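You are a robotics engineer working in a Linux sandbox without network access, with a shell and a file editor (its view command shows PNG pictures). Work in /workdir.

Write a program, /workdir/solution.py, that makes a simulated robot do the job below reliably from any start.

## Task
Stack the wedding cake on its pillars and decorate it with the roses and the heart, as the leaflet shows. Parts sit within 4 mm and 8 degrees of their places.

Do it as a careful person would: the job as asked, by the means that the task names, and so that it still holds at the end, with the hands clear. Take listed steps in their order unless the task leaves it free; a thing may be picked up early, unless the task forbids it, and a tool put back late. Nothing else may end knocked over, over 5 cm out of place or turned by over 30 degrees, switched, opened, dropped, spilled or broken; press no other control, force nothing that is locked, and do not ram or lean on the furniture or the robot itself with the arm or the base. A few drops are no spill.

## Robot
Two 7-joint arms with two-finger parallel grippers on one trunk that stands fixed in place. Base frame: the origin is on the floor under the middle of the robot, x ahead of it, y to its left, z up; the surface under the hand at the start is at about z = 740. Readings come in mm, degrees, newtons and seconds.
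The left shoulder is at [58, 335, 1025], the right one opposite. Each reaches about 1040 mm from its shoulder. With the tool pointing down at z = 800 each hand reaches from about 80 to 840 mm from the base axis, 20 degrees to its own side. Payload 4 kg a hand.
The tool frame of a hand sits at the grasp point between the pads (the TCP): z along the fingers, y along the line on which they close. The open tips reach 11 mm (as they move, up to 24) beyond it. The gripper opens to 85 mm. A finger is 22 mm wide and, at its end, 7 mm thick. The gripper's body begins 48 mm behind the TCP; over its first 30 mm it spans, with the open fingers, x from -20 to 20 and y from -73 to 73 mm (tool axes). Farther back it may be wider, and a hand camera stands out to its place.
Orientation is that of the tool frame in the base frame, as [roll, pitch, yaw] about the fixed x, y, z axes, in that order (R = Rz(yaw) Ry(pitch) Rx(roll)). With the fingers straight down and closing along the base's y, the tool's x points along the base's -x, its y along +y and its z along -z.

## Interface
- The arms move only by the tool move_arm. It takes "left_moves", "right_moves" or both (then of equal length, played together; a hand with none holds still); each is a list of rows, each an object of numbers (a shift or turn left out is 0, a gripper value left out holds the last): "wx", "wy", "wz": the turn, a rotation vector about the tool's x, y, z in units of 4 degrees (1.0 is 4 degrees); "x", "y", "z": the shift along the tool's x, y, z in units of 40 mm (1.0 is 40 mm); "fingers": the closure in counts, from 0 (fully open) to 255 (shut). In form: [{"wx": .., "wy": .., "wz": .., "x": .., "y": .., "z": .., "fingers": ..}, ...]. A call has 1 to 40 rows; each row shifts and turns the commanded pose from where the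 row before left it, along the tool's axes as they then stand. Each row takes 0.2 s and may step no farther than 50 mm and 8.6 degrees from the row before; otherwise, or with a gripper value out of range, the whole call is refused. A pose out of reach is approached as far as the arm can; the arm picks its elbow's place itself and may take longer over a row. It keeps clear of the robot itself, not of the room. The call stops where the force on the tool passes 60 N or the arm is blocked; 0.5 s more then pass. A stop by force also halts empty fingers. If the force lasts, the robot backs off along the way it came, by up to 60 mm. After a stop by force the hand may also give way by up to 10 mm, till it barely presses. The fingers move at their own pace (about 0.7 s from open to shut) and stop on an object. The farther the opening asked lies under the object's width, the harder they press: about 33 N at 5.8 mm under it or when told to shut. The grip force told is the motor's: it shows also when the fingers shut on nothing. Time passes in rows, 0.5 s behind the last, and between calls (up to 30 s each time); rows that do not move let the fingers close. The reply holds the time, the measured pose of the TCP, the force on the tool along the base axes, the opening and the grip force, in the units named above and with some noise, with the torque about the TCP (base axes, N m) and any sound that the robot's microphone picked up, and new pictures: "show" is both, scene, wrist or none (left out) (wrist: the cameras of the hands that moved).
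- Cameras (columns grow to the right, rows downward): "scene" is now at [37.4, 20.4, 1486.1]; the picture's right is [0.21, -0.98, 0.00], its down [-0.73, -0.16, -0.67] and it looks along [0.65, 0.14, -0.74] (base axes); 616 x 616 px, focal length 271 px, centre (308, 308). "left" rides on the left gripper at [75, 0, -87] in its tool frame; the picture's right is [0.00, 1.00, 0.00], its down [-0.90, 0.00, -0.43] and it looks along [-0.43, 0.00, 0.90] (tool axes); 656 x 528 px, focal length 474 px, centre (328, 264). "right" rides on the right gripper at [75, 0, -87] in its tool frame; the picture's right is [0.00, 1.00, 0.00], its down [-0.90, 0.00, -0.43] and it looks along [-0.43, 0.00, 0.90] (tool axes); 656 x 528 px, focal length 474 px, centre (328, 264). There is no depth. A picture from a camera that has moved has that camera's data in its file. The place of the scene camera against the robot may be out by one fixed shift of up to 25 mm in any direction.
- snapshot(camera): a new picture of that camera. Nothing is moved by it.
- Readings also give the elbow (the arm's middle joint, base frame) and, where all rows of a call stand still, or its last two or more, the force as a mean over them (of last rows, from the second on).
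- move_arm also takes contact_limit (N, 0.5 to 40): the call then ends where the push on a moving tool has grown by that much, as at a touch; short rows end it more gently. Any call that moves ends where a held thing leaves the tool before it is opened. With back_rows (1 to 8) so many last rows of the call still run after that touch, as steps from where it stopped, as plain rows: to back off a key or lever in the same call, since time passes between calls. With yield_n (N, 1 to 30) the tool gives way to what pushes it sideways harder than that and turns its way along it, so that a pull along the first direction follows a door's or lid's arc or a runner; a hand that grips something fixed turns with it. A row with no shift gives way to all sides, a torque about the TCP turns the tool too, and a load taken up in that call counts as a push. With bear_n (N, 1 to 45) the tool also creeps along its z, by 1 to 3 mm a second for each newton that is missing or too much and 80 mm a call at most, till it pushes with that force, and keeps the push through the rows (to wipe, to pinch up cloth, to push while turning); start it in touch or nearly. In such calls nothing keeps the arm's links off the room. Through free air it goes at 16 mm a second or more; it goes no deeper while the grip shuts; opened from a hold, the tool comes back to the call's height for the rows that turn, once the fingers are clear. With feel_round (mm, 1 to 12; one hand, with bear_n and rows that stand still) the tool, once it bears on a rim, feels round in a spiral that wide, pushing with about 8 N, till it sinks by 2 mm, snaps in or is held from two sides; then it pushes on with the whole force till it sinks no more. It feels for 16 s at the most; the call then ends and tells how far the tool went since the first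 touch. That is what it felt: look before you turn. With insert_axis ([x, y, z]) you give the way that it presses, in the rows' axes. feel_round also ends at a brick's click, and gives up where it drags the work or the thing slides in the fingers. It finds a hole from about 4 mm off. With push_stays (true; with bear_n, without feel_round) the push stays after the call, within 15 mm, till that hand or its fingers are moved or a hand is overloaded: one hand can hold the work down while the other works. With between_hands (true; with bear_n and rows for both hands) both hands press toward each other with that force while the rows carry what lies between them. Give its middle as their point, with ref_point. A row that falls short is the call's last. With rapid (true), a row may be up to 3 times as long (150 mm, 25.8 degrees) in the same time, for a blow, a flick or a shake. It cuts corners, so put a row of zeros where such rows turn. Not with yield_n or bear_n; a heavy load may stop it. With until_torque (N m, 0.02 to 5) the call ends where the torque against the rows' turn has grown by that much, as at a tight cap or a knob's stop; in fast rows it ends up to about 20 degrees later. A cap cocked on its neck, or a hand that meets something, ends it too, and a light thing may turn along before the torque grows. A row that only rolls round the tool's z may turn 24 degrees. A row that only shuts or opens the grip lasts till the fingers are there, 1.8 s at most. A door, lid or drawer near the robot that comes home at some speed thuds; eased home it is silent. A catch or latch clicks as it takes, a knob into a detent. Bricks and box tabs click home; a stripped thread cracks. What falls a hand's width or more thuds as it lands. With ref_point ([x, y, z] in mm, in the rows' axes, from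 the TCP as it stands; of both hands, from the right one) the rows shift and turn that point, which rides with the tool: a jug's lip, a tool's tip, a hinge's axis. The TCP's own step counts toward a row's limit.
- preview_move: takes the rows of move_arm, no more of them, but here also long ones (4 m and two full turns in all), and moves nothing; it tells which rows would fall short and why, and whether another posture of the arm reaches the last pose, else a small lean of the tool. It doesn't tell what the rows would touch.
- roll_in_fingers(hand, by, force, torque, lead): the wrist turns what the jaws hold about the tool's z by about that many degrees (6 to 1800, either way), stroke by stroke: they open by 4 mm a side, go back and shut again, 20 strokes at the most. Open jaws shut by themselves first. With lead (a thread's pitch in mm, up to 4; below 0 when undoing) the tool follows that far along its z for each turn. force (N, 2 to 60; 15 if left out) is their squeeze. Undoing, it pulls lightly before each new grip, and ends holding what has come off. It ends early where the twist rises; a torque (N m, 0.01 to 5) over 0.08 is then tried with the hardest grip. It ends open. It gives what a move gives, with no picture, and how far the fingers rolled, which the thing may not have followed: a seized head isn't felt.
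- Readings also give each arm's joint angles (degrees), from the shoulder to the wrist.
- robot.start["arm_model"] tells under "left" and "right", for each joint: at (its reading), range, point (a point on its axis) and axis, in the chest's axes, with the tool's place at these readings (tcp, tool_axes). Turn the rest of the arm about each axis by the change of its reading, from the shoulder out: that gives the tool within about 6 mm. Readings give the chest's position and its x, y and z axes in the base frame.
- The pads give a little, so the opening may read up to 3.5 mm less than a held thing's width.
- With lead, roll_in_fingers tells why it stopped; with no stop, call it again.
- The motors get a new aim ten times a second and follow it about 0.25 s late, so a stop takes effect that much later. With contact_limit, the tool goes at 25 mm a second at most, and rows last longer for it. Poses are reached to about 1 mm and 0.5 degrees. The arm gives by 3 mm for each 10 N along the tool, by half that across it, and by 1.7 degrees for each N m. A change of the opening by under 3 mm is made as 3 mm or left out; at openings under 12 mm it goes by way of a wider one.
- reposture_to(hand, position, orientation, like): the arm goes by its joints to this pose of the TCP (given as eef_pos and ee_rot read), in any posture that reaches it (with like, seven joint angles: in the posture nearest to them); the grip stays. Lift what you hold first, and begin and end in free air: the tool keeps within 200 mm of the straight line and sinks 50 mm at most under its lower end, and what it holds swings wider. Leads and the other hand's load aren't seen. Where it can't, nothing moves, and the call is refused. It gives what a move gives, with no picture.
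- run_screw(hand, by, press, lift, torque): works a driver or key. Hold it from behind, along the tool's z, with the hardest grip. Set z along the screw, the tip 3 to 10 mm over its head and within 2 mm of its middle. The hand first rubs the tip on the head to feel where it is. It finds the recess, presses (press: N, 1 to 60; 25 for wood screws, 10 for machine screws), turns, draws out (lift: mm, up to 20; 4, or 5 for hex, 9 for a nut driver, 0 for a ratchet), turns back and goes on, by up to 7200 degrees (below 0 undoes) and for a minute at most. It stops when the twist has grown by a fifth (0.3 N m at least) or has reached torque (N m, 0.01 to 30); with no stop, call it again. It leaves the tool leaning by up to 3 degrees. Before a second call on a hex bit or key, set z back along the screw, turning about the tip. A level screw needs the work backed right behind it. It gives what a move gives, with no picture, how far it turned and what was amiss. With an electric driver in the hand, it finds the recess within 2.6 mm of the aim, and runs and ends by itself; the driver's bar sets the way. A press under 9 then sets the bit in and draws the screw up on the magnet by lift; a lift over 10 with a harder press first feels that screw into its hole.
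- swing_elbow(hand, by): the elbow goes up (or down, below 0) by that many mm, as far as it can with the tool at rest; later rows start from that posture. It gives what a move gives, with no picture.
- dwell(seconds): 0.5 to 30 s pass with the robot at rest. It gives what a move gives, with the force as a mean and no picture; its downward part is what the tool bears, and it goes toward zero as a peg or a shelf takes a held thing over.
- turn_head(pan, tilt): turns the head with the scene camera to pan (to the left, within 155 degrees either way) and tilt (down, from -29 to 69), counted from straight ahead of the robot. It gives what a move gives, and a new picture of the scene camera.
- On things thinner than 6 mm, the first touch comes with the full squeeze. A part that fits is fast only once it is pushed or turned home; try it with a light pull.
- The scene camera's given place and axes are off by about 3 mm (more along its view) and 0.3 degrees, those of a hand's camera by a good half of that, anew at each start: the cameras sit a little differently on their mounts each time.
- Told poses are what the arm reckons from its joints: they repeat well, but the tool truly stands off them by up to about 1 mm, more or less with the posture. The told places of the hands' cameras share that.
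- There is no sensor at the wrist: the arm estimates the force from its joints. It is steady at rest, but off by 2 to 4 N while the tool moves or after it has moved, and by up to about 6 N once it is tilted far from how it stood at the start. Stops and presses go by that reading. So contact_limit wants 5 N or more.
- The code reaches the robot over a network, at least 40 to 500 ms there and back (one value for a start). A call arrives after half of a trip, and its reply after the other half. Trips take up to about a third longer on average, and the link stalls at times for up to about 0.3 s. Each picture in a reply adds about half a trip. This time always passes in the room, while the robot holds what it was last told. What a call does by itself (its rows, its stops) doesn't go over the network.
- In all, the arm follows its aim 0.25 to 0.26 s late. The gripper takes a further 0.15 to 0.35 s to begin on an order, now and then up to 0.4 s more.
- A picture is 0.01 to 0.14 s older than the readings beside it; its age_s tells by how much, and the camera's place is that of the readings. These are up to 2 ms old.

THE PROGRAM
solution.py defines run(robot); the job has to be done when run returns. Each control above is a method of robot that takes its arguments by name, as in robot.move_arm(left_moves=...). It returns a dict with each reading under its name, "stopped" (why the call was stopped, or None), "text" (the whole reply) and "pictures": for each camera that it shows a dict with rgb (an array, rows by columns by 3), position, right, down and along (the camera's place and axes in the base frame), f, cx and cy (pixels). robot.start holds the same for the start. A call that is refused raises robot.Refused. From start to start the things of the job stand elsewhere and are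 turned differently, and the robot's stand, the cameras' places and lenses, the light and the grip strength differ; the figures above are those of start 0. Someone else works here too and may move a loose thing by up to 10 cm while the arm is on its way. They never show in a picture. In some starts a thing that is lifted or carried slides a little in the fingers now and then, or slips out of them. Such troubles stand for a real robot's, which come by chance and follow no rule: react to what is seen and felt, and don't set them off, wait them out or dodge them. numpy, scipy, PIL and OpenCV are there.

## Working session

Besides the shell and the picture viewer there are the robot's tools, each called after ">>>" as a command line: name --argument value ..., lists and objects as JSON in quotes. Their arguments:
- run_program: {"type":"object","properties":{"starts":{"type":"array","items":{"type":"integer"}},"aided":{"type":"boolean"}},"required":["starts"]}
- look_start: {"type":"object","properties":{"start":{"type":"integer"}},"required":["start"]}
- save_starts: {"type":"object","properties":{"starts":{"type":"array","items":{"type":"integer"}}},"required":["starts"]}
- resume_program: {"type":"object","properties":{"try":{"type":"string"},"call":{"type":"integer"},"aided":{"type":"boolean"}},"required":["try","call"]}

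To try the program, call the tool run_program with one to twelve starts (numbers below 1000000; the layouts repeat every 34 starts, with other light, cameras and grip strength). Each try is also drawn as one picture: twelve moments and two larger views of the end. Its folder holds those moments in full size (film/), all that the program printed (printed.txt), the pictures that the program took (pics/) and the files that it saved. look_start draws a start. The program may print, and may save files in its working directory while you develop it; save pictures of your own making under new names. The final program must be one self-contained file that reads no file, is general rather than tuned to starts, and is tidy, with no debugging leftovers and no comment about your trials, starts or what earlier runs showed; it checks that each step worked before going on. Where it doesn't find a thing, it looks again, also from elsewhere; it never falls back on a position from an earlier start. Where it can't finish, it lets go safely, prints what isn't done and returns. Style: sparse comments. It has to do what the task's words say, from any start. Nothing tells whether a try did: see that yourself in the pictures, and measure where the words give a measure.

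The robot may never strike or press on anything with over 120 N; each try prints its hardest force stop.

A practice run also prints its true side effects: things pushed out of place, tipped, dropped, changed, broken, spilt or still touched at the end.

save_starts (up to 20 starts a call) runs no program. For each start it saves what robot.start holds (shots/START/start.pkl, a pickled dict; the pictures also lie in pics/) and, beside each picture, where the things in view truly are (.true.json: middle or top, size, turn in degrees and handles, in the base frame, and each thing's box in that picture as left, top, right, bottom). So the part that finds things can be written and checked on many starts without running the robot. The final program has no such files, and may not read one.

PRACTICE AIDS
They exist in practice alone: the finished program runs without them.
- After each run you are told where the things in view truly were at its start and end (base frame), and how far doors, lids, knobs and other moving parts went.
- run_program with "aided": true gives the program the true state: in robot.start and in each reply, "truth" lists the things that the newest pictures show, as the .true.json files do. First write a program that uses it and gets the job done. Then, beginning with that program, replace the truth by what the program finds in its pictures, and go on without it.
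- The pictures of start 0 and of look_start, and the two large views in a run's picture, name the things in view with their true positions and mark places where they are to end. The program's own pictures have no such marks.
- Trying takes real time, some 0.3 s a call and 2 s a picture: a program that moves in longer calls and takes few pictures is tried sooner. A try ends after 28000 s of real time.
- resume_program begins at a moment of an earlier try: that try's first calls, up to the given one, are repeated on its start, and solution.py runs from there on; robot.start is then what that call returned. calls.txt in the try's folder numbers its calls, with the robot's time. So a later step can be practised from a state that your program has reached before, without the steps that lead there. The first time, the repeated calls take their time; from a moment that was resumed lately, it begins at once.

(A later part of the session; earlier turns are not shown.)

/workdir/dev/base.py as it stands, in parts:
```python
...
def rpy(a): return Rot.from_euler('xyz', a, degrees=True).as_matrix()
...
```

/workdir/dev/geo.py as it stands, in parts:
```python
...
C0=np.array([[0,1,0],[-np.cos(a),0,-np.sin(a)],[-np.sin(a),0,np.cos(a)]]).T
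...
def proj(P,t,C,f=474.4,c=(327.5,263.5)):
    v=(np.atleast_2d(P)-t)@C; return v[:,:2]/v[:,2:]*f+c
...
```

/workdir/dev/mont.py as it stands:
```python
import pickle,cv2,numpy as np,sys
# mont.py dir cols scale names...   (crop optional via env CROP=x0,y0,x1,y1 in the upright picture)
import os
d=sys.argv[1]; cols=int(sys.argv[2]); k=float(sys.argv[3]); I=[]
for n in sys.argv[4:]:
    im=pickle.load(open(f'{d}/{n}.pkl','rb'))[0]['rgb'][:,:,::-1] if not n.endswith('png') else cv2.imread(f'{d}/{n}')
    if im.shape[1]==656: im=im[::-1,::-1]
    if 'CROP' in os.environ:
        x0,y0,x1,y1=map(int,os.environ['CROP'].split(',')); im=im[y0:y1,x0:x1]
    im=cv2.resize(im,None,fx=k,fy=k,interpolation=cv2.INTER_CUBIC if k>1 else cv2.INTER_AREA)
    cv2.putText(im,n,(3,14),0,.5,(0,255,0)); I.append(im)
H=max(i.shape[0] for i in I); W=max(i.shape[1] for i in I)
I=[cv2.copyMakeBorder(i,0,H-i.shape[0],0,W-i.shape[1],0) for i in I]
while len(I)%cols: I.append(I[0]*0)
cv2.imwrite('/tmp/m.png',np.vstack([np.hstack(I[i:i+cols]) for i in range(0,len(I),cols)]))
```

>>> resume_program --try "runs/014_start0" --call 188 --aided true

```text
start 0: the program ran to its end; ended at 497 s after 150 calls; force stops 0; side effects: none; picture: runs/015_start0/film.png
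truly, at the start (base frame, mm): bottom cake tier middle [667.0, 182.0, 781.0], turned -91.0 degrees; middle cake tier middle [586.0, 409.0, 773.0], turned -91.0 degrees; small cake tier middle [745.0, 425.0, 769.0], turned -95.0 degrees; long pillar middle [724.0, -12.0, 802.0], turned -93.0 degrees; short pillar middle [672.0, -10.0, 796.0], turned -93.0 degrees; sugar rose middle [568.0, -5.0, 781.0], turned -93.0 degrees; long pillar middle [722.0, -62.0, 802.0], turned -93.0 degrees; short pillar middle [670.0, -60.0, 796.0], turned -93.0 degrees; sugar rose middle [566.0, -55.0, 781.0], turned -93.0 degrees; long pillar middle [719.0, -112.0, 802.0], turned -93.0 degrees; short pillar middle [667.0, -110.0, 796.0], turned -93.0 degrees; sugar rose middle [563.0, -105.0, 781.0], turned -93.0 degrees; long pillar middle [717.0, -162.0, 802.0], turned -93.0 degrees; short pillar middle [665.0, -160.0, 796.0], turned -93.0 degrees; sugar rose middle [561.0, -155.0, 781.0], turned -93.0 degrees; large sugar rose middle [619.0, -33.0, 783.0], turned -93.0 degrees
truly, at the end (base frame, mm): bottom cake tier middle [667.0, 182.0, 781.0], turned -92.0 degrees; middle cake tier middle [668.0, 181.0, 920.0], turned -92.0 degrees; small cake tier middle [668.0, 181.0, 1027.0], turned -92.0 degrees; sugar rose middle [568.0, -5.0, 781.0], turned -93.0 degrees; sugar rose middle [566.0, -55.0, 781.0], turned -93.0 degrees; long pillar middle [630.0, 146.0, 842.0], turned -58.0 degrees; short pillar middle [648.0, 202.0, 967.0], turned -66.0 degrees; sugar rose middle [563.0, -105.0, 781.0], turned -93.0 degrees; long pillar middle [632.0, 219.0, 842.0], turned -58.0 degrees; short pillar middle [646.0, 161.0, 967.0], turned -62.0 degrees; heart topper middle [668.0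, 181.0, 1071.0], turned -89.0 degrees; ribbed ring middle [580.0, -375.0, 747.0], turned -90.0 degrees; spacer ring middle [580.0, -465.0, 745.0], turned -90.0 degrees; guide ring middle [675.0, -375.0, 744.0], turned -90.0 degrees
0, 968.0], 0)]
go left [ 654.3 -102.1  813.8] err [ 0.2 -0.2  8.1] [0.15 0.26 0.  ] F [-1.2, 0.4, 0.3] w 28.8 0.0 stopped in row 2 (left hand): the force on the tool changed by as much as was asked; the commanded pose now lies on the row's line, as far along as the tool got
grip left 237 w 14.7 25.0 F [-1.4, -0.3, 0.6] None
go left [632.  203.5 983.8] err [ 0.3 -0.2  5.8] [ 0.  -0.4  0.1] F [-1.0, 0.7, 1.9] w 12.0 28.1 stopped in row 8 (left hand): the force on the tool changed by as much as was asked; the commanded pose now lies on the row's line, as far along as the tool got
grip left 168 w 29.6 0.1 F [-0.9, 2.5, 0.9] None
s2 [647.04568206 203.5200968  953.        ] [('short pillar', [648.0, 203.0, 967.0], 0)]
grip left 237 w 12.0 22.7 F [-0.1, 1.5, 1.7] None
grip left 168 w 28.8 0.1 F [-1.2, 0.4, 1.1] None
s3 [645.5799032  161.54568206 953.        ] [('short pillar', [646.0, 160.0, 968.0], 0)]
grip left 10 w 82.3 0.3 F [0.3, 1.7, 0.3] None
grip left 19 w 70.3 4.5 F [0.2, 0.3, 2.0] None
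grip left 29 w 76.4 0.5 F [-0.4, -0.7, -0.7] None
t_up [([746.0, 424.0, 792.0], -95.0, 0, [762.0, 822.0])] 76.4 0.5 [1.1, 0.1, -0.3] [-22.9, 86.0, -91.0, 36.9, 88.1, 93.6, 170.9]
t_high [([700.0, 379.0, 1059.0], -95.0, 0, [1029.0, 1088.0])] 76.4 0.5 [-0.3, -1.4, -1.0] [-13.5, 63.7, -91.0, 21.3, 80.8, 114.7, 175.1]
t_over [([668.0, 181.0, 1047.0], -92.0, 0, [1017.0, 1077.0])] 76.4 0.4 [0.3, 1.1, -0.9] [-1.2, 62.5, -86.3, 33.0, 71.0, 111.1, 147.2]
t_hover [([667.0, 181.0, 1040.0], -93.0, 0, [1011.0, 1070.0])] 76.4 1.0 [1.4, 0.2, 0.3] [-2.4, 62.8, -86.5, 35.7, 70.7, 109.7, 146.3]
t_down [([666.0, 181.0, 1029.0], -92.0, 0, [999.0, 1059.0])] 76.4 1.1 [-1.0, -0.8, -2.4] [-3.0, 63.4, -86.1, 38.0, 70.5, 108.7, 144.6]
grip left 0 w 85.3 0.0 F [-0.2, 0.5, 0.7] None
t_open [([667.0, 181.0, 1027.0], -92.0, 0, [998.0, 1057.0])] 85.3 0.0 [-0.2, 0.5, 0.7] [-2.8, 63.3, -86.0, 37.6, 70.5, 108.8, 144.7]
t_out [([667.0, 181.0, 1027.0], -92.0, 0, [998.0, 1057.0])] 85.3 0.1 [0.8, -0.1, -0.6] [-9.8, 55.7, -90.8, 51.2, 70.9, 102.5, 137.6]
go left [ 606.2 -131.9  878.3] err [2.2 0.6 0.9] [-0.02 -0.4   0.1 ] F [-1.2, 2.1, 0.3] w 56.5 0.0 None
grip left 153 w 42.0 31.5 F [-0.2, 1.0, 1.9] None
grip left 88 w 56.5 0.2 F [0.0, 0.8, 2.2] None
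h [ 667.3  181.8 1057. ] [('bottom cake tier', [667.0, 182.0, 781.0], 0), ('middle cake tier', [668.0, 181.0, 920.0], 0), ('small cake tier', [668.0, 181.0, 1027.0], 0), ('large sugar rose', [668.0, 182.0, 823.0], 0), ('heart topper', [668.0, 181.0, 1071.0], 0)]
```

```bash
cd /workdir; head -12 runs/015_start0/printed.txt | cut -c1-260; python3 dev/mont.py runs/015_start0 4 0.62 s2_pre s2_grip s2_held s2_hover t_up t_hover t_down t_out h_pre h_grip h_hover h_done
```

```text
go right [ 350 -400 1050] err [ 1.2 -0.9  1.9] [0.1 0.  0.2] F [-0.8, 0.9, 0.2] w 85.3 0.1 None
grip left 237 w 12.0 27.7 F [-0.5, 2.1, 1.5] None
grip left 168 w 28.8 0.1 F [0.5, 1.5, 1.1] None
s0 [689.0200968  202.05431794 953.        ] [('short pillar', [690.0, 201.0, 967.0], 0)]
go left [656.6 -52.2 858.8] err [ 1.2 -1.7  0.5] [-0.2  -0.35 -0.1 ] F [-1.3, 1.9, 0.0] w 28.8 0.2 None
grip left 237 w 12.0 23.2 F [-1.2, 0.2, 2.7] None
grip left 168 w 28.8 0.1 F [-1.0, -0.5, 0.1] None
s1 [687.55431794 160.0799032  953.        ] [('short pillar', [688.0, 159.0, 968.0], 0)]
go left [ 654.3 -102.1  813.8] err [ 0.2 -0.2  8.1] [0.15 0.26 0.  ] F [-1.2, 0.4, 0.3] w 28.8 0.0 stopped in row 2 (left hand): the force on the tool changed by as much as was asked; the commanded pose now lies on the row's line, as far along as the tool got
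grip left 237 w 14.7 25.0 F [-1.4, -0.3, 0.6] None
go left [632.  203.5 983.8] err [ 0.3 -0.2  5.8] [ 0.  -0.4  0.1] F [-1.0, 0.7, 1.9] w 12.0 28.1 stopped in row 8 (left hand): the force on the tool changed by as much as was asked; the commanded pose now lies on the row's line, as far along as the tool got
grip left 168 w 29.6 0.1 F [-0.9, 2.5, 0.9] None
```

View /tmp/m.png

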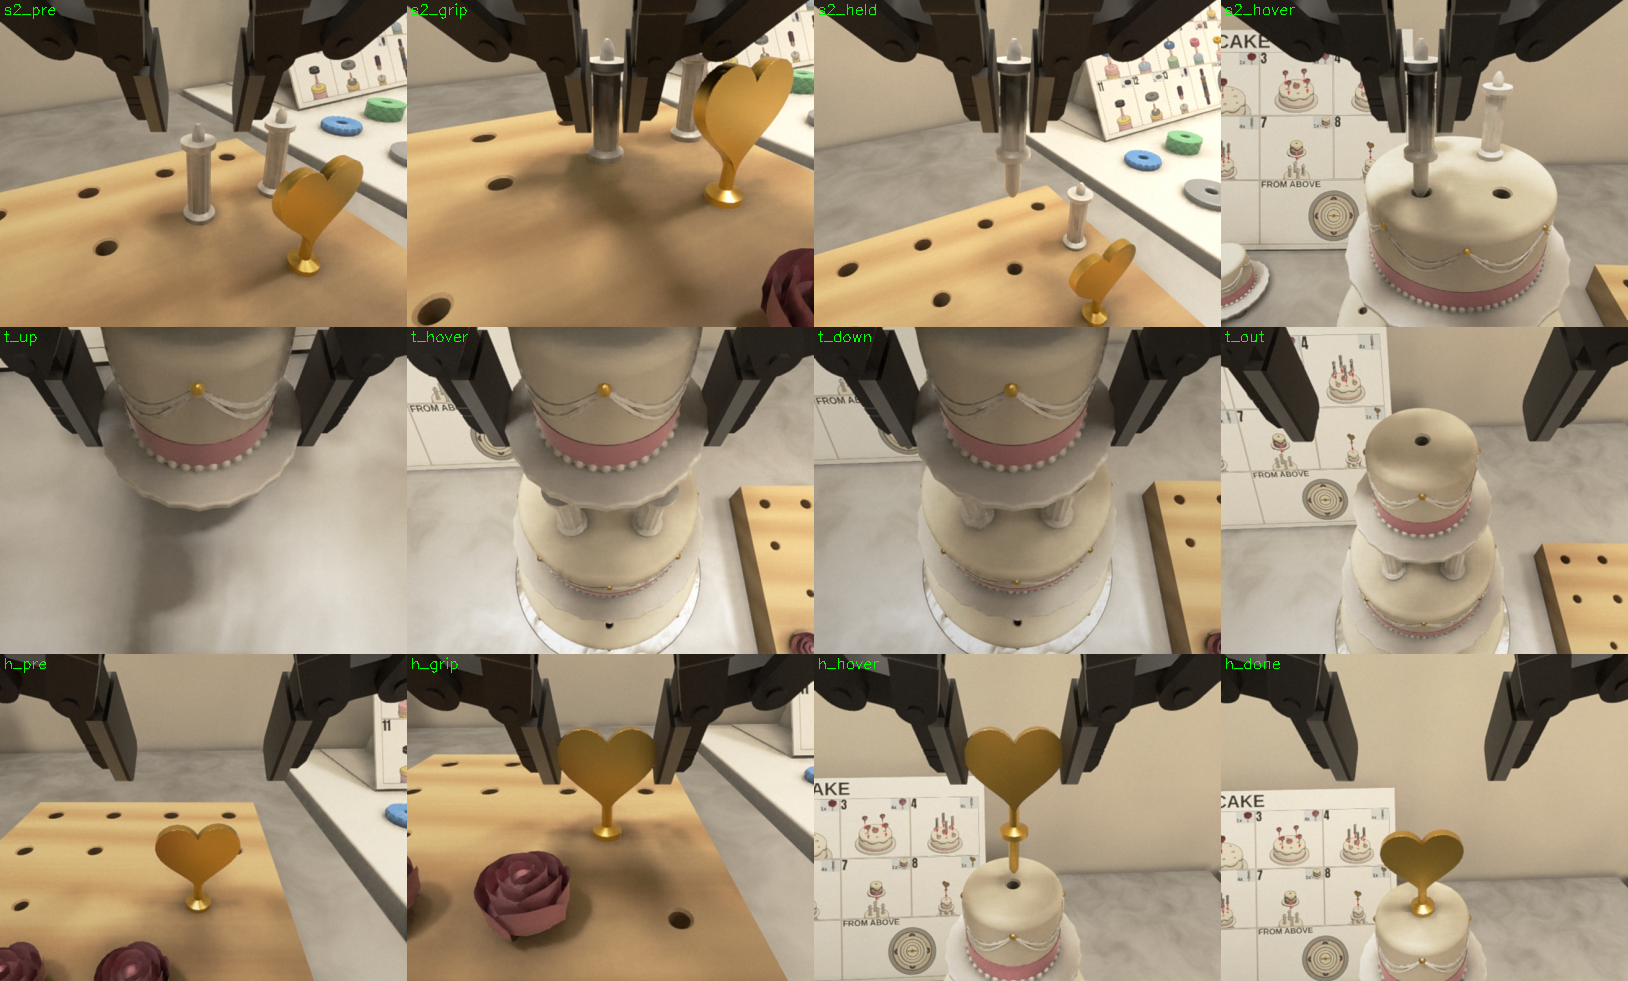

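View /workdir/runs/015_start0/film.png

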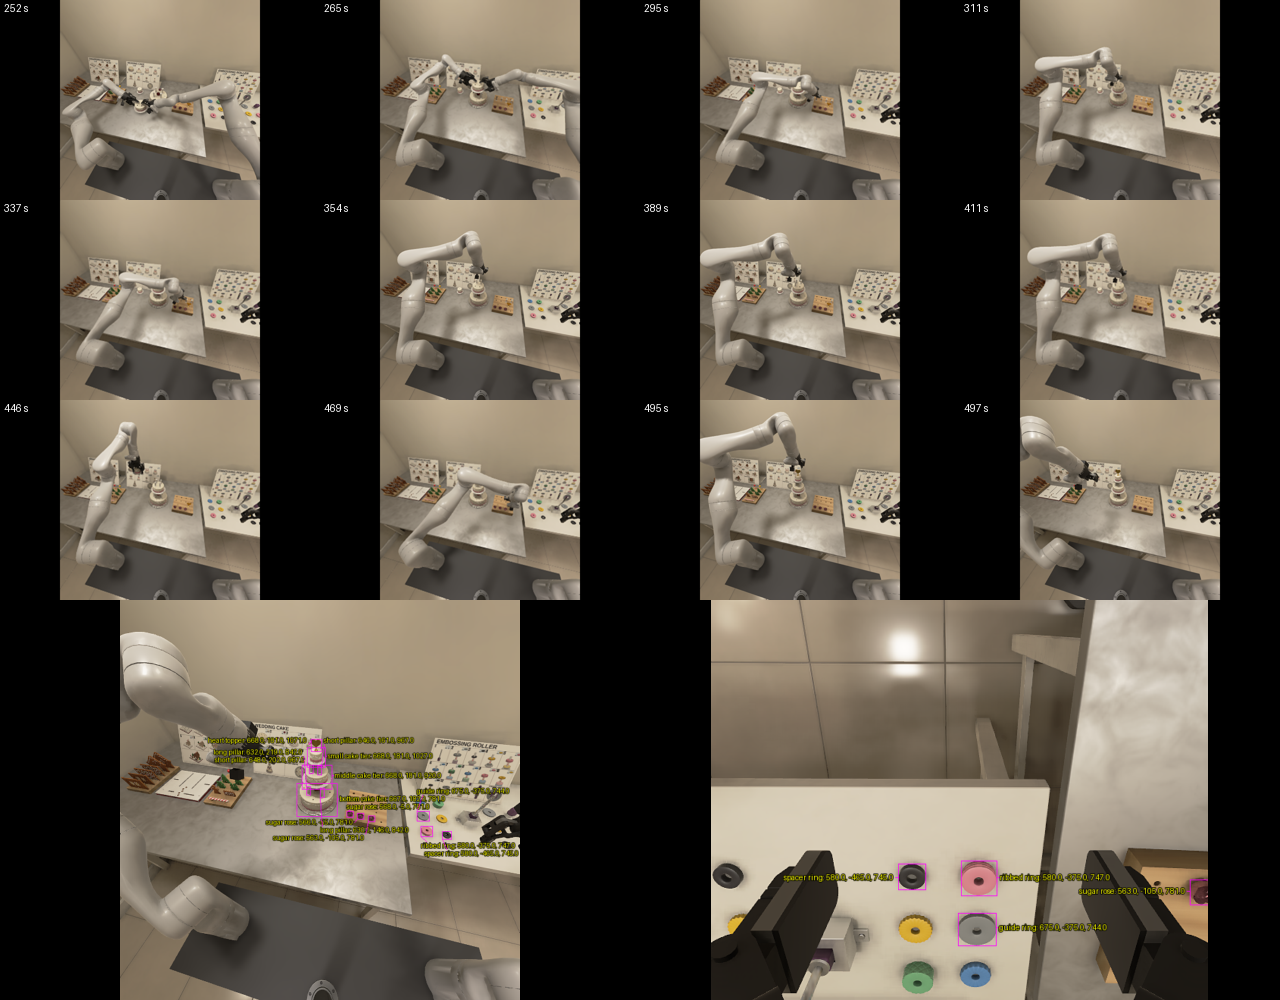

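```bash
cd /workdir; ls runs/007_start0 | tr '\n' ' '; python3 dev/mont.py runs/007_start0 4 0.62 $(cd runs/007_start0; ls *.pkl | sed 's/.pkl//' | grep -E '^(big|rose|r0|b|l0|long0|long3|l3)' | head -20); cp /tmp/m.png /tmp/m1.png; python3 dev/mont.py shots 5 0.5 $(for i in $(seq 0 19); do echo $i/pics/000_left.png; done)
```

```text
big_done.pkl big_grip.pkl big_held.pkl big_hover.pkl big_pre.pkl calls.txt film film.png long0_done.pkl long0_grip.pkl long0_held.pkl long0_hover.pkl long0_pre.pkl long1_done.pkl long1_grip.pkl long1_held.pkl long1_hover.pkl long1_pre.pkl long2_done.pkl long2_grip.pkl long2_held.pkl long2_hover.pkl long2_pre.pkl long3_done.pkl long3_grip.pkl long3_held.pkl long3_hover.pkl long3_pre.pkl pics printed.txt rose_done.pkl rose_grip.pkl rose_held.pkl rose_hover.pkl rose_pre.pkl solution.py 
```

View /tmp/m1.png

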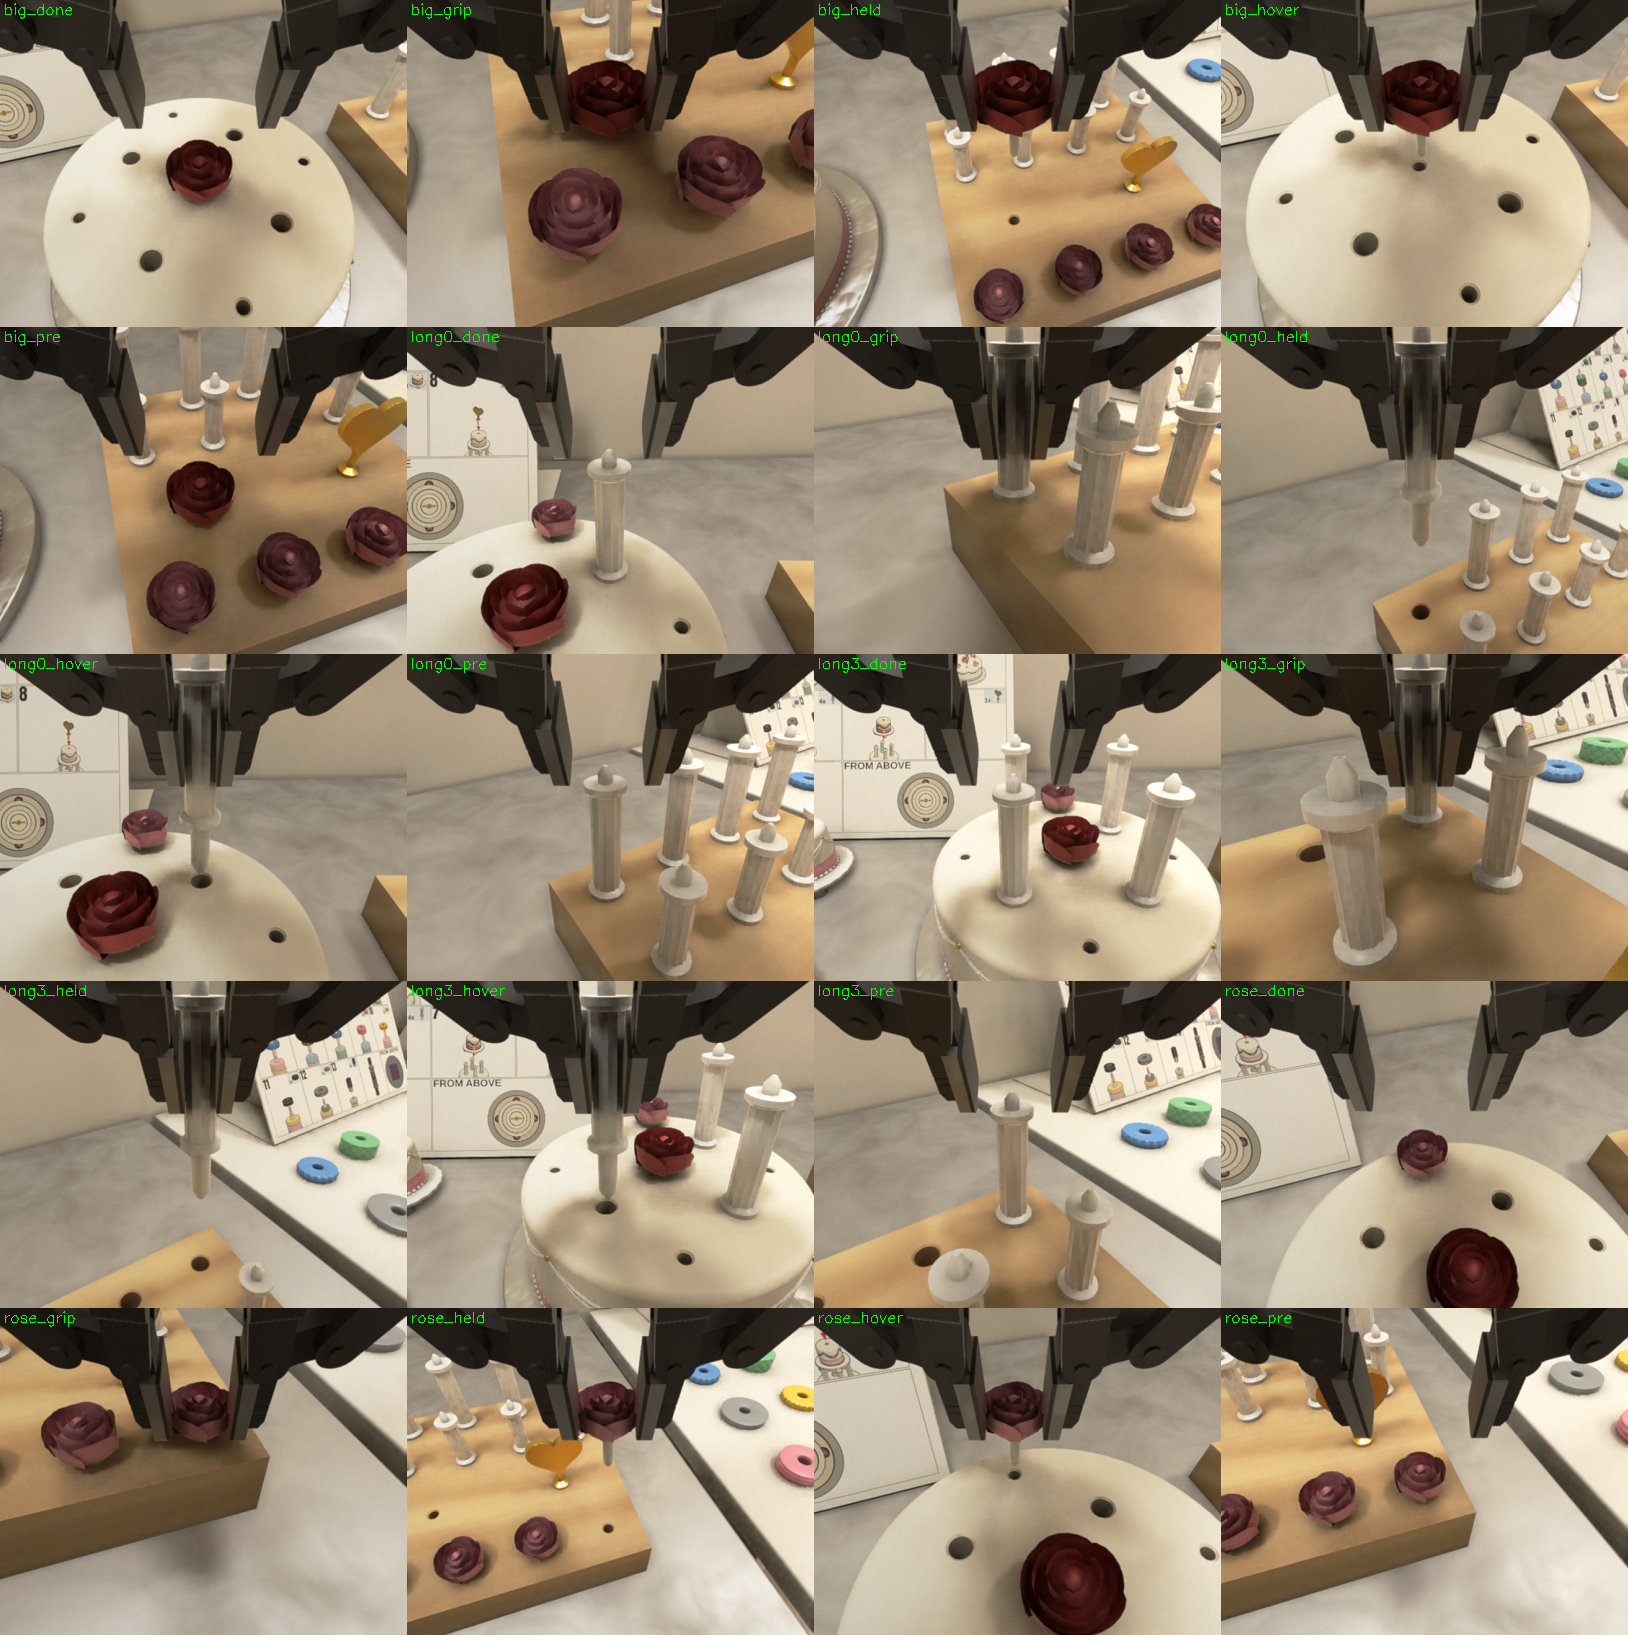

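View /tmp/m.png

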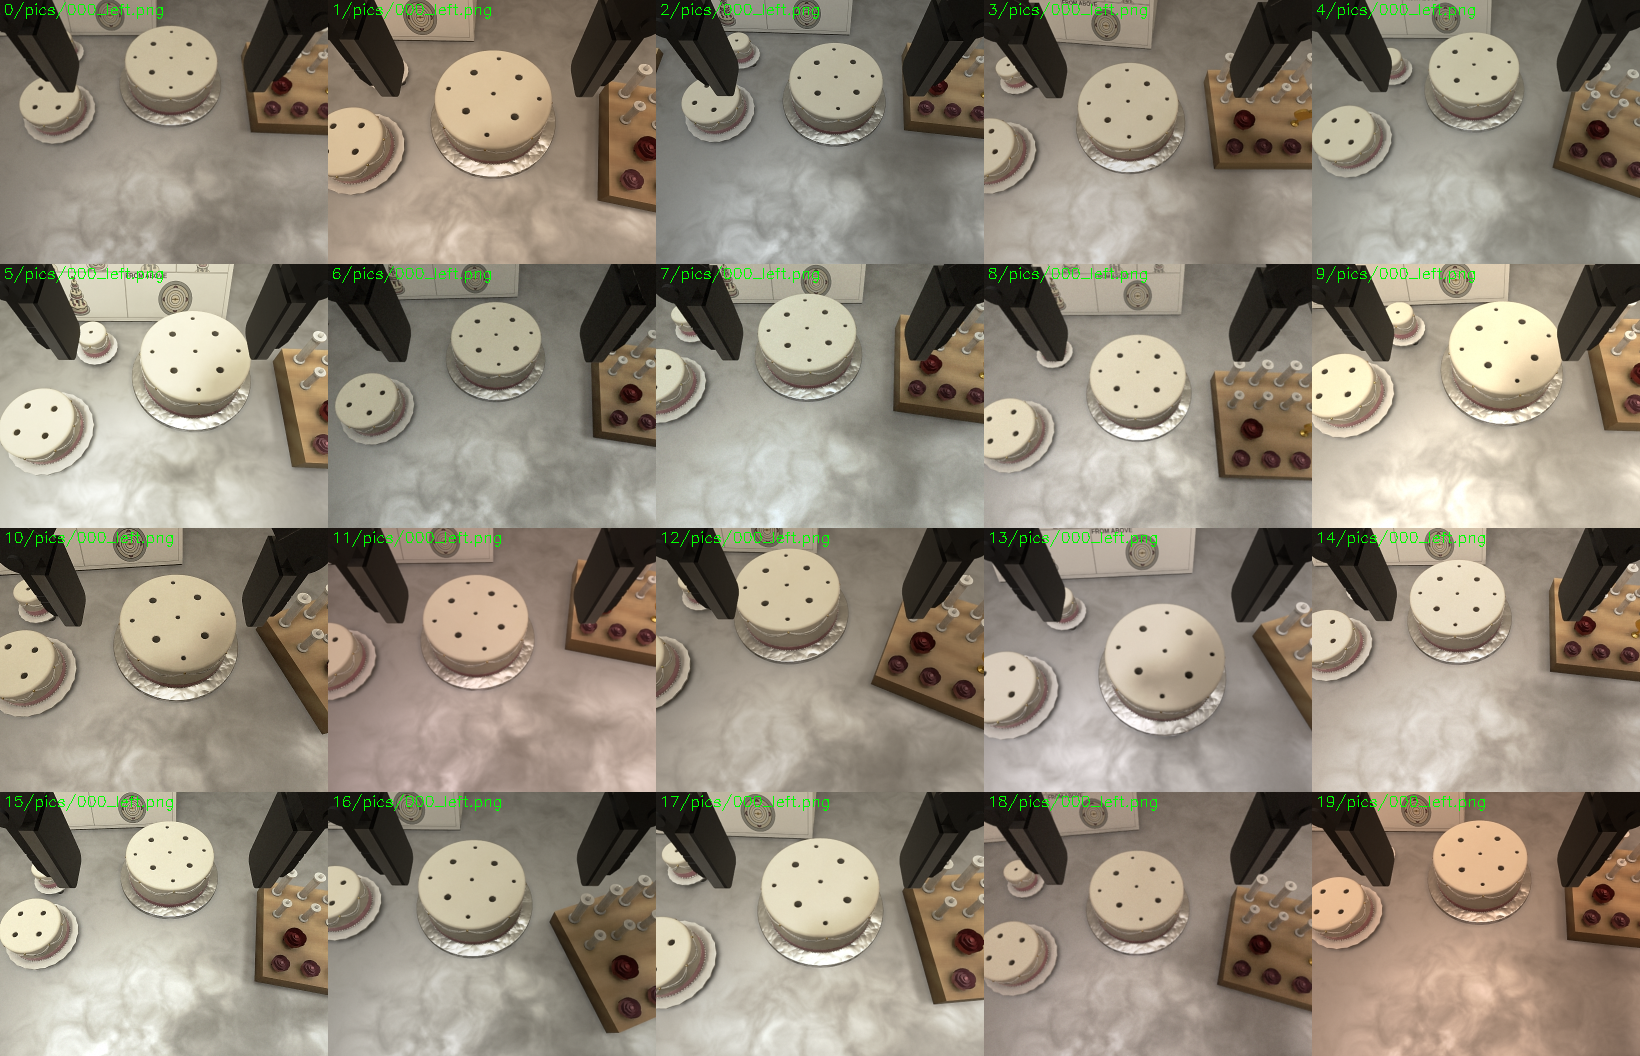

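```bash
cd /workdir; cat > /tmp/a.py <<'EOF'
import sys; sys.path.insert(0,'dev')
from geo import *
import json
for i in range(20):
    s=pickle.load(open(f'shots/{i}/start.pkl','rb'))
    p=s['pictures']['left']; R=rpy(s['left_ee_rot']); t=np.array(s['left_eef_pos'])
    C=np.stack([p['right'],p['down'],p['along']],1)
    T={}
    for c in ('scene','left','right'):
        for x in json.load(open(f'shots/{i}/pics/000_{c}.true.json'))['things']: T.setdefault(x['name'],x)
    print(i,t,R.T@(p['position']-t),Rot.from_matrix(C0.T@R.T@C).as_rotvec(degrees=True),p['f'],p['cx'],p['cy'],p['rgb'].shape,s['chest position'],s['left_grip_width'],s['left_joint angles'][6])
    print('     ',[(T[n]['centre'][:2],T[n]['yaw']+90) for n in ('bottom cake tier','middle cake tier','small cake tier','large sugar rose') if n in T], s['right_eef_pos'])
print(p.keys(), p['position'],p['right'])
EOF
python3 /tmp/a.py; python3 dev/mont.py shots 4 0.65 $(for i in 1 3 5 8 10 12 13 16; do echo $i/pics/000_scene.png; done)
```

```text
0 [ 415.1  199.1 1089. ] [ 75.    -0.32 -87.5 ] [-0.08  0.03 -0.03] 474.4 328.0 264.0 (528, 656, 3) [-0.0, 0.0, 1024.9] 85.3 141.3
      [([667.0, 182.0], -1.0), ([586.0, 409.0], -1.0), ([745.0, 425.0], -5.0), ([619.0, -33.0], -3.0)] [422.4, -181.7, 1100.1]
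1 [ 504.2  202.4 1038.1] [ 75.3   0.1 -87.5] [ 0.04 -0.03 -0.07] 474.4 328.0 264.0 (528, 656, 3) [-0.1, -0.1, 1024.7] 85.2 143.4
      [([641.0, 198.0], -7.0), ([572.0, 417.0], 2.0), ([736.0, 405.0], 19.0), ([560.0, -31.0], -12.0)] [428.4, -164.7, 1076.0]
2 [ 400.1  225.5 1099.9] [ 74.85  -0.13 -87.43] [-0.01  0.06 -0.09] 474.4 328.0 264.0 (528, 656, 3) [-0.1, -0.1, 1024.7] 85.1 157.3
      [([616.0, 196.0], 2.0), ([579.0, 436.0], -21.0), ([734.0, 411.0], 11.0), ([612.0, -8.0], -7.0)] [503.7, -203.1, 1044.5]
3 [ 438.3  139.6 1092.9] [ 74.7   -0.37 -87.2 ] [0.   0.01 0.07] 474.4 328.0 264.0 (528, 656, 3) [-0.1, -0.1, 1024.9] 85.1 146.6
      [([595.0, 176.0], 4.0), ([516.0, 426.0], 24.0), ([698.0, 428.0], 23.0), ([570.0, -36.0], 0.0)] [502.6, -207.7, 1019.5]
4 [ 416.6  195.  1102.2] [ 75.5   0.1 -87.3] [0.   0.03 0.04] 474.4 328.0 264.0 (528, 656, 3) [0.0, 0.0, 1024.6] 85.3 141.1
      [([663.0, 198.0], 5.0), ([525.0, 434.0], -2.0), ([706.0, 383.0], -7.0), ([530.0, -28.0], -21.0)] [510.8, -185.4, 1008.3]
5 [ 496.6  221.2 1051.3] [ 75.2  -0.3 -87.4] [ 0.01  0.03 -0.01] 474.4 328.0 264.0 (528, 656, 3) [0.1, -0.2, 1024.8] 85.3 138.2
      [([654.0, 169.0], 1.0), ([541.0, 410.0], -7.0), ([714.0, 353.0], 0.0), ([558.0, -41.0], -3.0)] [497.7, -217.2, 1049.8]
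6 [ 409.2  210.2 1110.3] [ 75.1   -0.17 -87.2 ] [-0.08  0.1   0.09] 474.4 328.0 264.0 (528, 656, 3) [-0.2, -0.0, 1024.9] 85.3 155.5
      [([650.0, 202.0], 3.0), ([516.0, 438.0], -21.0), ([696.0, 444.0], -20.0), ([532.0, -49.0], -9.0)] [434.7, -151.5, 1104.5]
7 [ 434.   152.8 1069.8] [ 75.5   0.1 -87.5] [-0.01 -0.02  0.03] 474.4 328.0 264.0 (528, 656, 3) [-0.2, -0.0, 1024.9] 85.1 146.4
      [([656.0, 177.0], 5.0), ([568.0, 445.0], -17.0), ([719.0, 429.0], -2.0), ([594.0, -46.0], -9.0)] [507.5, -194.2, 1029.9]
8 [ 433.1  154.1 1112.4] [ 74.8   0.2 -87.2] [ 0.09 -0.05  0.06] 474.4 328.0 264.0 (528, 656, 3) [0.0, 0.2, 1024.8] 85.2 147.6
      [([589.0, 174.0], -2.0), ([488.0, 408.0], 18.0), ([681.0, 369.0], -13.0), ([486.0, -29.0], -2.0)] [481.7, -252.9, 1027.6]
9 [ 491.3  232.1 1034. ] [ 74.7   0.1 -87.5] [0.03 0.06 0.08] 474.4 328.0 264.0 (528, 656, 3) [-0.1, 0.1, 1024.8] 85.1 150.1
      [([652.0, 185.0], 11.0), ([589.0, 445.0], 4.0), ([738.0, 374.0], -3.0), ([609.0, -33.0], -2.0)] [517.8, -164.1, 1031.9]
10 [ 504.5  204.7 1030.2] [ 75.49   0.36 -87.46] [ 0.04 -0.09  0.14] 474.4 328.0 264.0 (528, 656, 3) [0.1, 0.1, 1024.8] 85.0 144.8
      [([643.0, 183.0], 5.0), ([576.0, 422.0], -8.0), ([719.0, 443.0], 2.0), ([571.0, -62.0], 20.0)] [517.1, -166.9, 1018.4]
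11 [ 431.7  158.  1066.3] [ 75.1  -0.1 -87. ] [ 0.04 -0.02  0.04] 474.4 328.0 264.0 (528, 656, 3) [-0.0, 0.0, 1024.8] 85.1 145.5
      [([603.0, 185.0], 13.0), ([541.0, 444.0], -4.0), ([737.0, 420.0], 2.0), ([640.0, -52.0], -13.0)] [431.8, -158.5, 1071.5]
12 [ 443.4  122.3 1044.1] [ 75.05  -0.1  -87.33] [ 0.01 -0.12 -0.  ] 474.4 328.0 264.0 (528, 656, 3) [-0.2, 0.0, 1024.5] 85.1 138.9
      [([653.0, 181.0], 5.0), ([521.0, 420.0], -10.0), ([693.0, 363.0], -6.0), ([554.0, -40.0], -24.0)] [408.5, -211.3, 1101.0]
13 [ 496.7  221.1 1049.4] [ 75.45   0.24 -87.47] [ 0.03  0.04 -0.03] 474.4 328.0 264.0 (528, 656, 3) [-0.1, -0.1, 1024.7] 85.1 139.8
      [([587.0, 195.0], -5.0), ([540.0, 441.0], 13.0), ([708.0, 383.0], -15.0), ([559.0, -71.0], 19.0)] [501.7, -209.6, 1056.5]
14 [ 436.8  144.7 1083.5] [ 75.35  -0.12 -87.43] [0.03 0.05 0.07] 474.4 328.0 264.0 (528, 656, 3) [0.1, 0.0, 1024.7] 85.1 138.7
      [([664.0, 180.0], -1.0), ([585.0, 425.0], 16.0), ([740.0, 399.0], 7.0), ([608.0, -59.0], -7.0)] [484.0, -247.6, 1018.1]
15 [ 413.9  200.4 1109.7] [ 75.1   -0.22 -87.7 ] [-0.04  0.08  0.05] 474.4 328.0 264.0 (528, 656, 3) [-0.0, 0.1, 1024.8] 85.3 140.6
      [([678.0, 189.0], 4.0), ([526.0, 445.0], 2.0), ([662.0, 452.0], -10.0), ([501.0, -35.0], -11.0)] [413.0, -203.1, 1083.7]
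16 [ 430.9  160.2 1061.1] [ 74.8   0.1 -87.1] [-0.05 -0.07 -0.  ] 474.4 328.0 264.0 (528, 656, 3) [0.0, 0.0, 1024.7] 85.2 137.9
      [([592.0, 196.0], -3.0), ([580.0, 445.0], -11.0), ([730.0, 385.0], 0.0), ([450.0, -38.0], 20.0)] [501.4, -209.8, 1053.1]
17 [ 512.2  182.  1031.8] [ 75.1  -0.3 -87.4] [-0.05  0.05 -0.06] 474.4 328.0 264.0 (528, 656, 3) [0.0, 0.0, 1024.8] 85.1 147.2
      [([649.0, 180.0], 6.0), ([544.0, 418.0], -19.0), ([731.0, 432.0], 10.0), ([561.0, -35.0], 5.0)] [423.9, -177.9, 1086.9]
18 [ 428.5  166.4 1111.2] [ 75.65   0.5  -87.63] [ 0.12 -0.02  0.07] 474.4 328.0 264.0 (528, 656, 3) [0.1, -0.1, 1024.8] 85.1 147.3
      [([609.0, 189.0], 8.0), ([489.0, 416.0], -11.0), ([667.0, 444.0], 29.0), ([500.0, -33.0], -16.0)] [478.1, -257.1, 1038.9]
19 [ 423.8  178.3 1083.4] [ 75.1    0.13 -87.2 ] [-0.07  0.06  0.01] 474.4 328.0 264.0 (528, 656, 3) [0.1, -0.2, 1024.9] 85.3 150.2
      [([661.0, 170.0], 3.0), ([564.0, 434.0], 1.0), ([713.0, 400.0], -9.0), ([589.0, -59.0], -7.0)] [475.0, -262.9, 1055.4]
dict_keys(['position', 'right', 'down', 'along', 'f', 'cx', 'cy', 'age_s', 'rgb']) [ 348.7  178.3 1170.6] [-0.  1.  0.]
```

View /tmp/m.png

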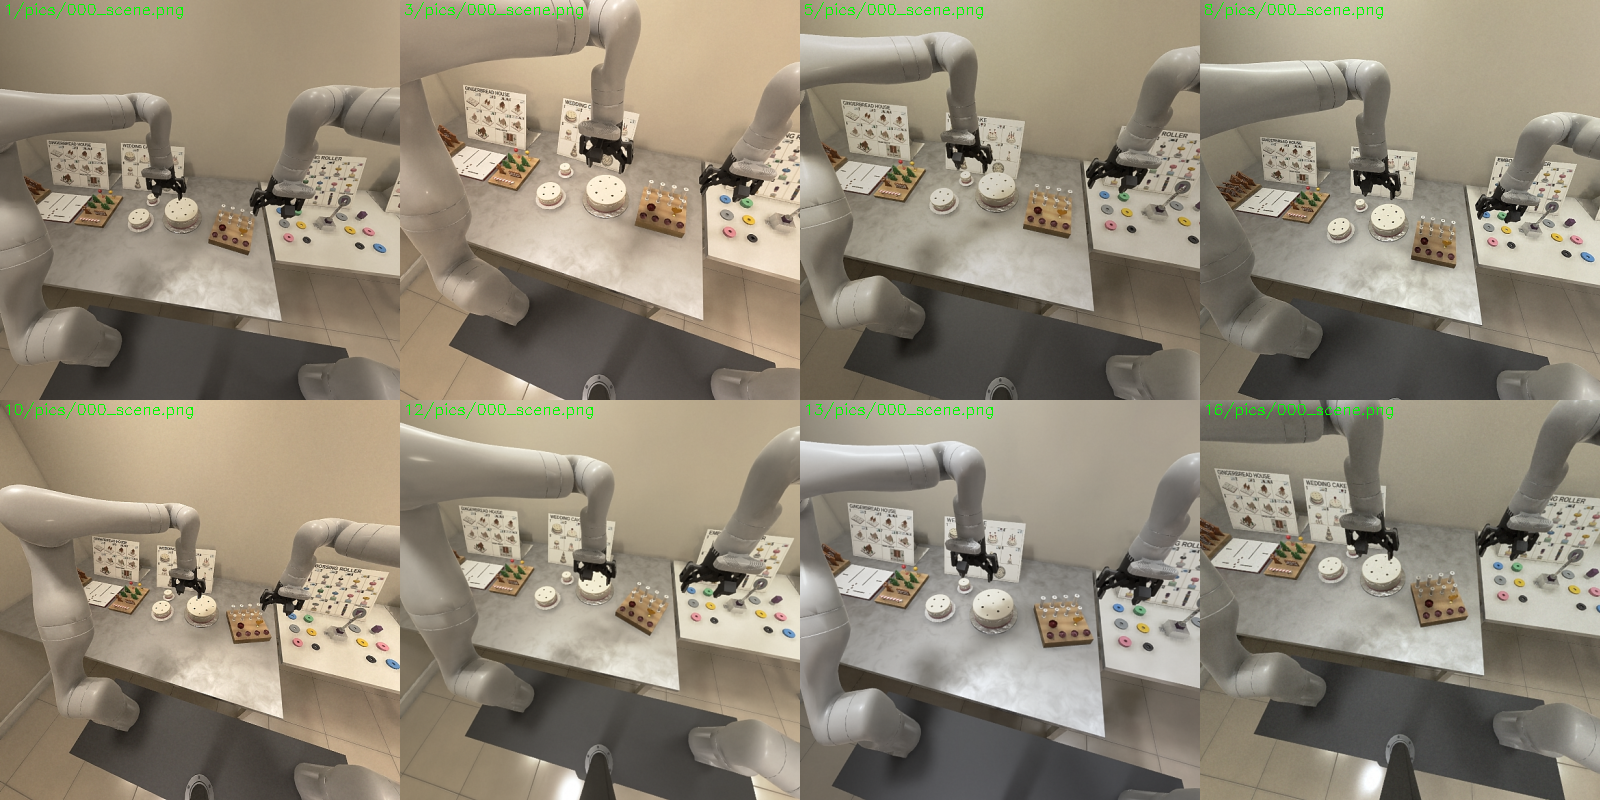

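```bash
cd /workdir; cat > /tmp/a.py <<'EOF'
import sys; sys.path.insert(0,'dev')
from geo import *
import json
I=[]
for i in (0,1,3,5,8,10,13,16):
    s=pickle.load(open(f'shots/{i}/start.pkl','rb')); p=s['pictures']['scene']
    t=np.array(p['position']); C=np.stack([p['right'],p['down'],p['along']],1)
    X,Y=np.meshgrid(np.arange(1000,150,-2.),np.arange(1000,-400,-2.),indexing='ij')
    u=proj(np.stack([X,Y,X*0+740],-1).reshape(-1,3),t,C,p['f'],(p['cx'],p['cy'])).reshape(*X.shape,2).astype(np.float32)
    im=cv2.remap(p['rgb'][:,:,::-1].copy(),u[...,0],u[...,1],cv2.INTER_CUBIC)
    for x in range(200,1000,100):
        for y in range(-300,1000,100): cv2.circle(im,((1000-y)//2,(1000-x)//2),2,(255,0,0),-1)
        cv2.putText(im,str(x),(2,(1000-x)//2),0,.4,(0,255,0))
    for y in range(-300,1000,100): cv2.putText(im,str(y),((1000-y)//2-10,420),0,.4,(0,255,0))
    I.append(im)
cv2.imwrite('/tmp/m.png',np.vstack([np.hstack(I[i:i+2]) for i in range(0,8,2)]))
EOF
python3 /tmp/a.py
```

```text
(no output)
```

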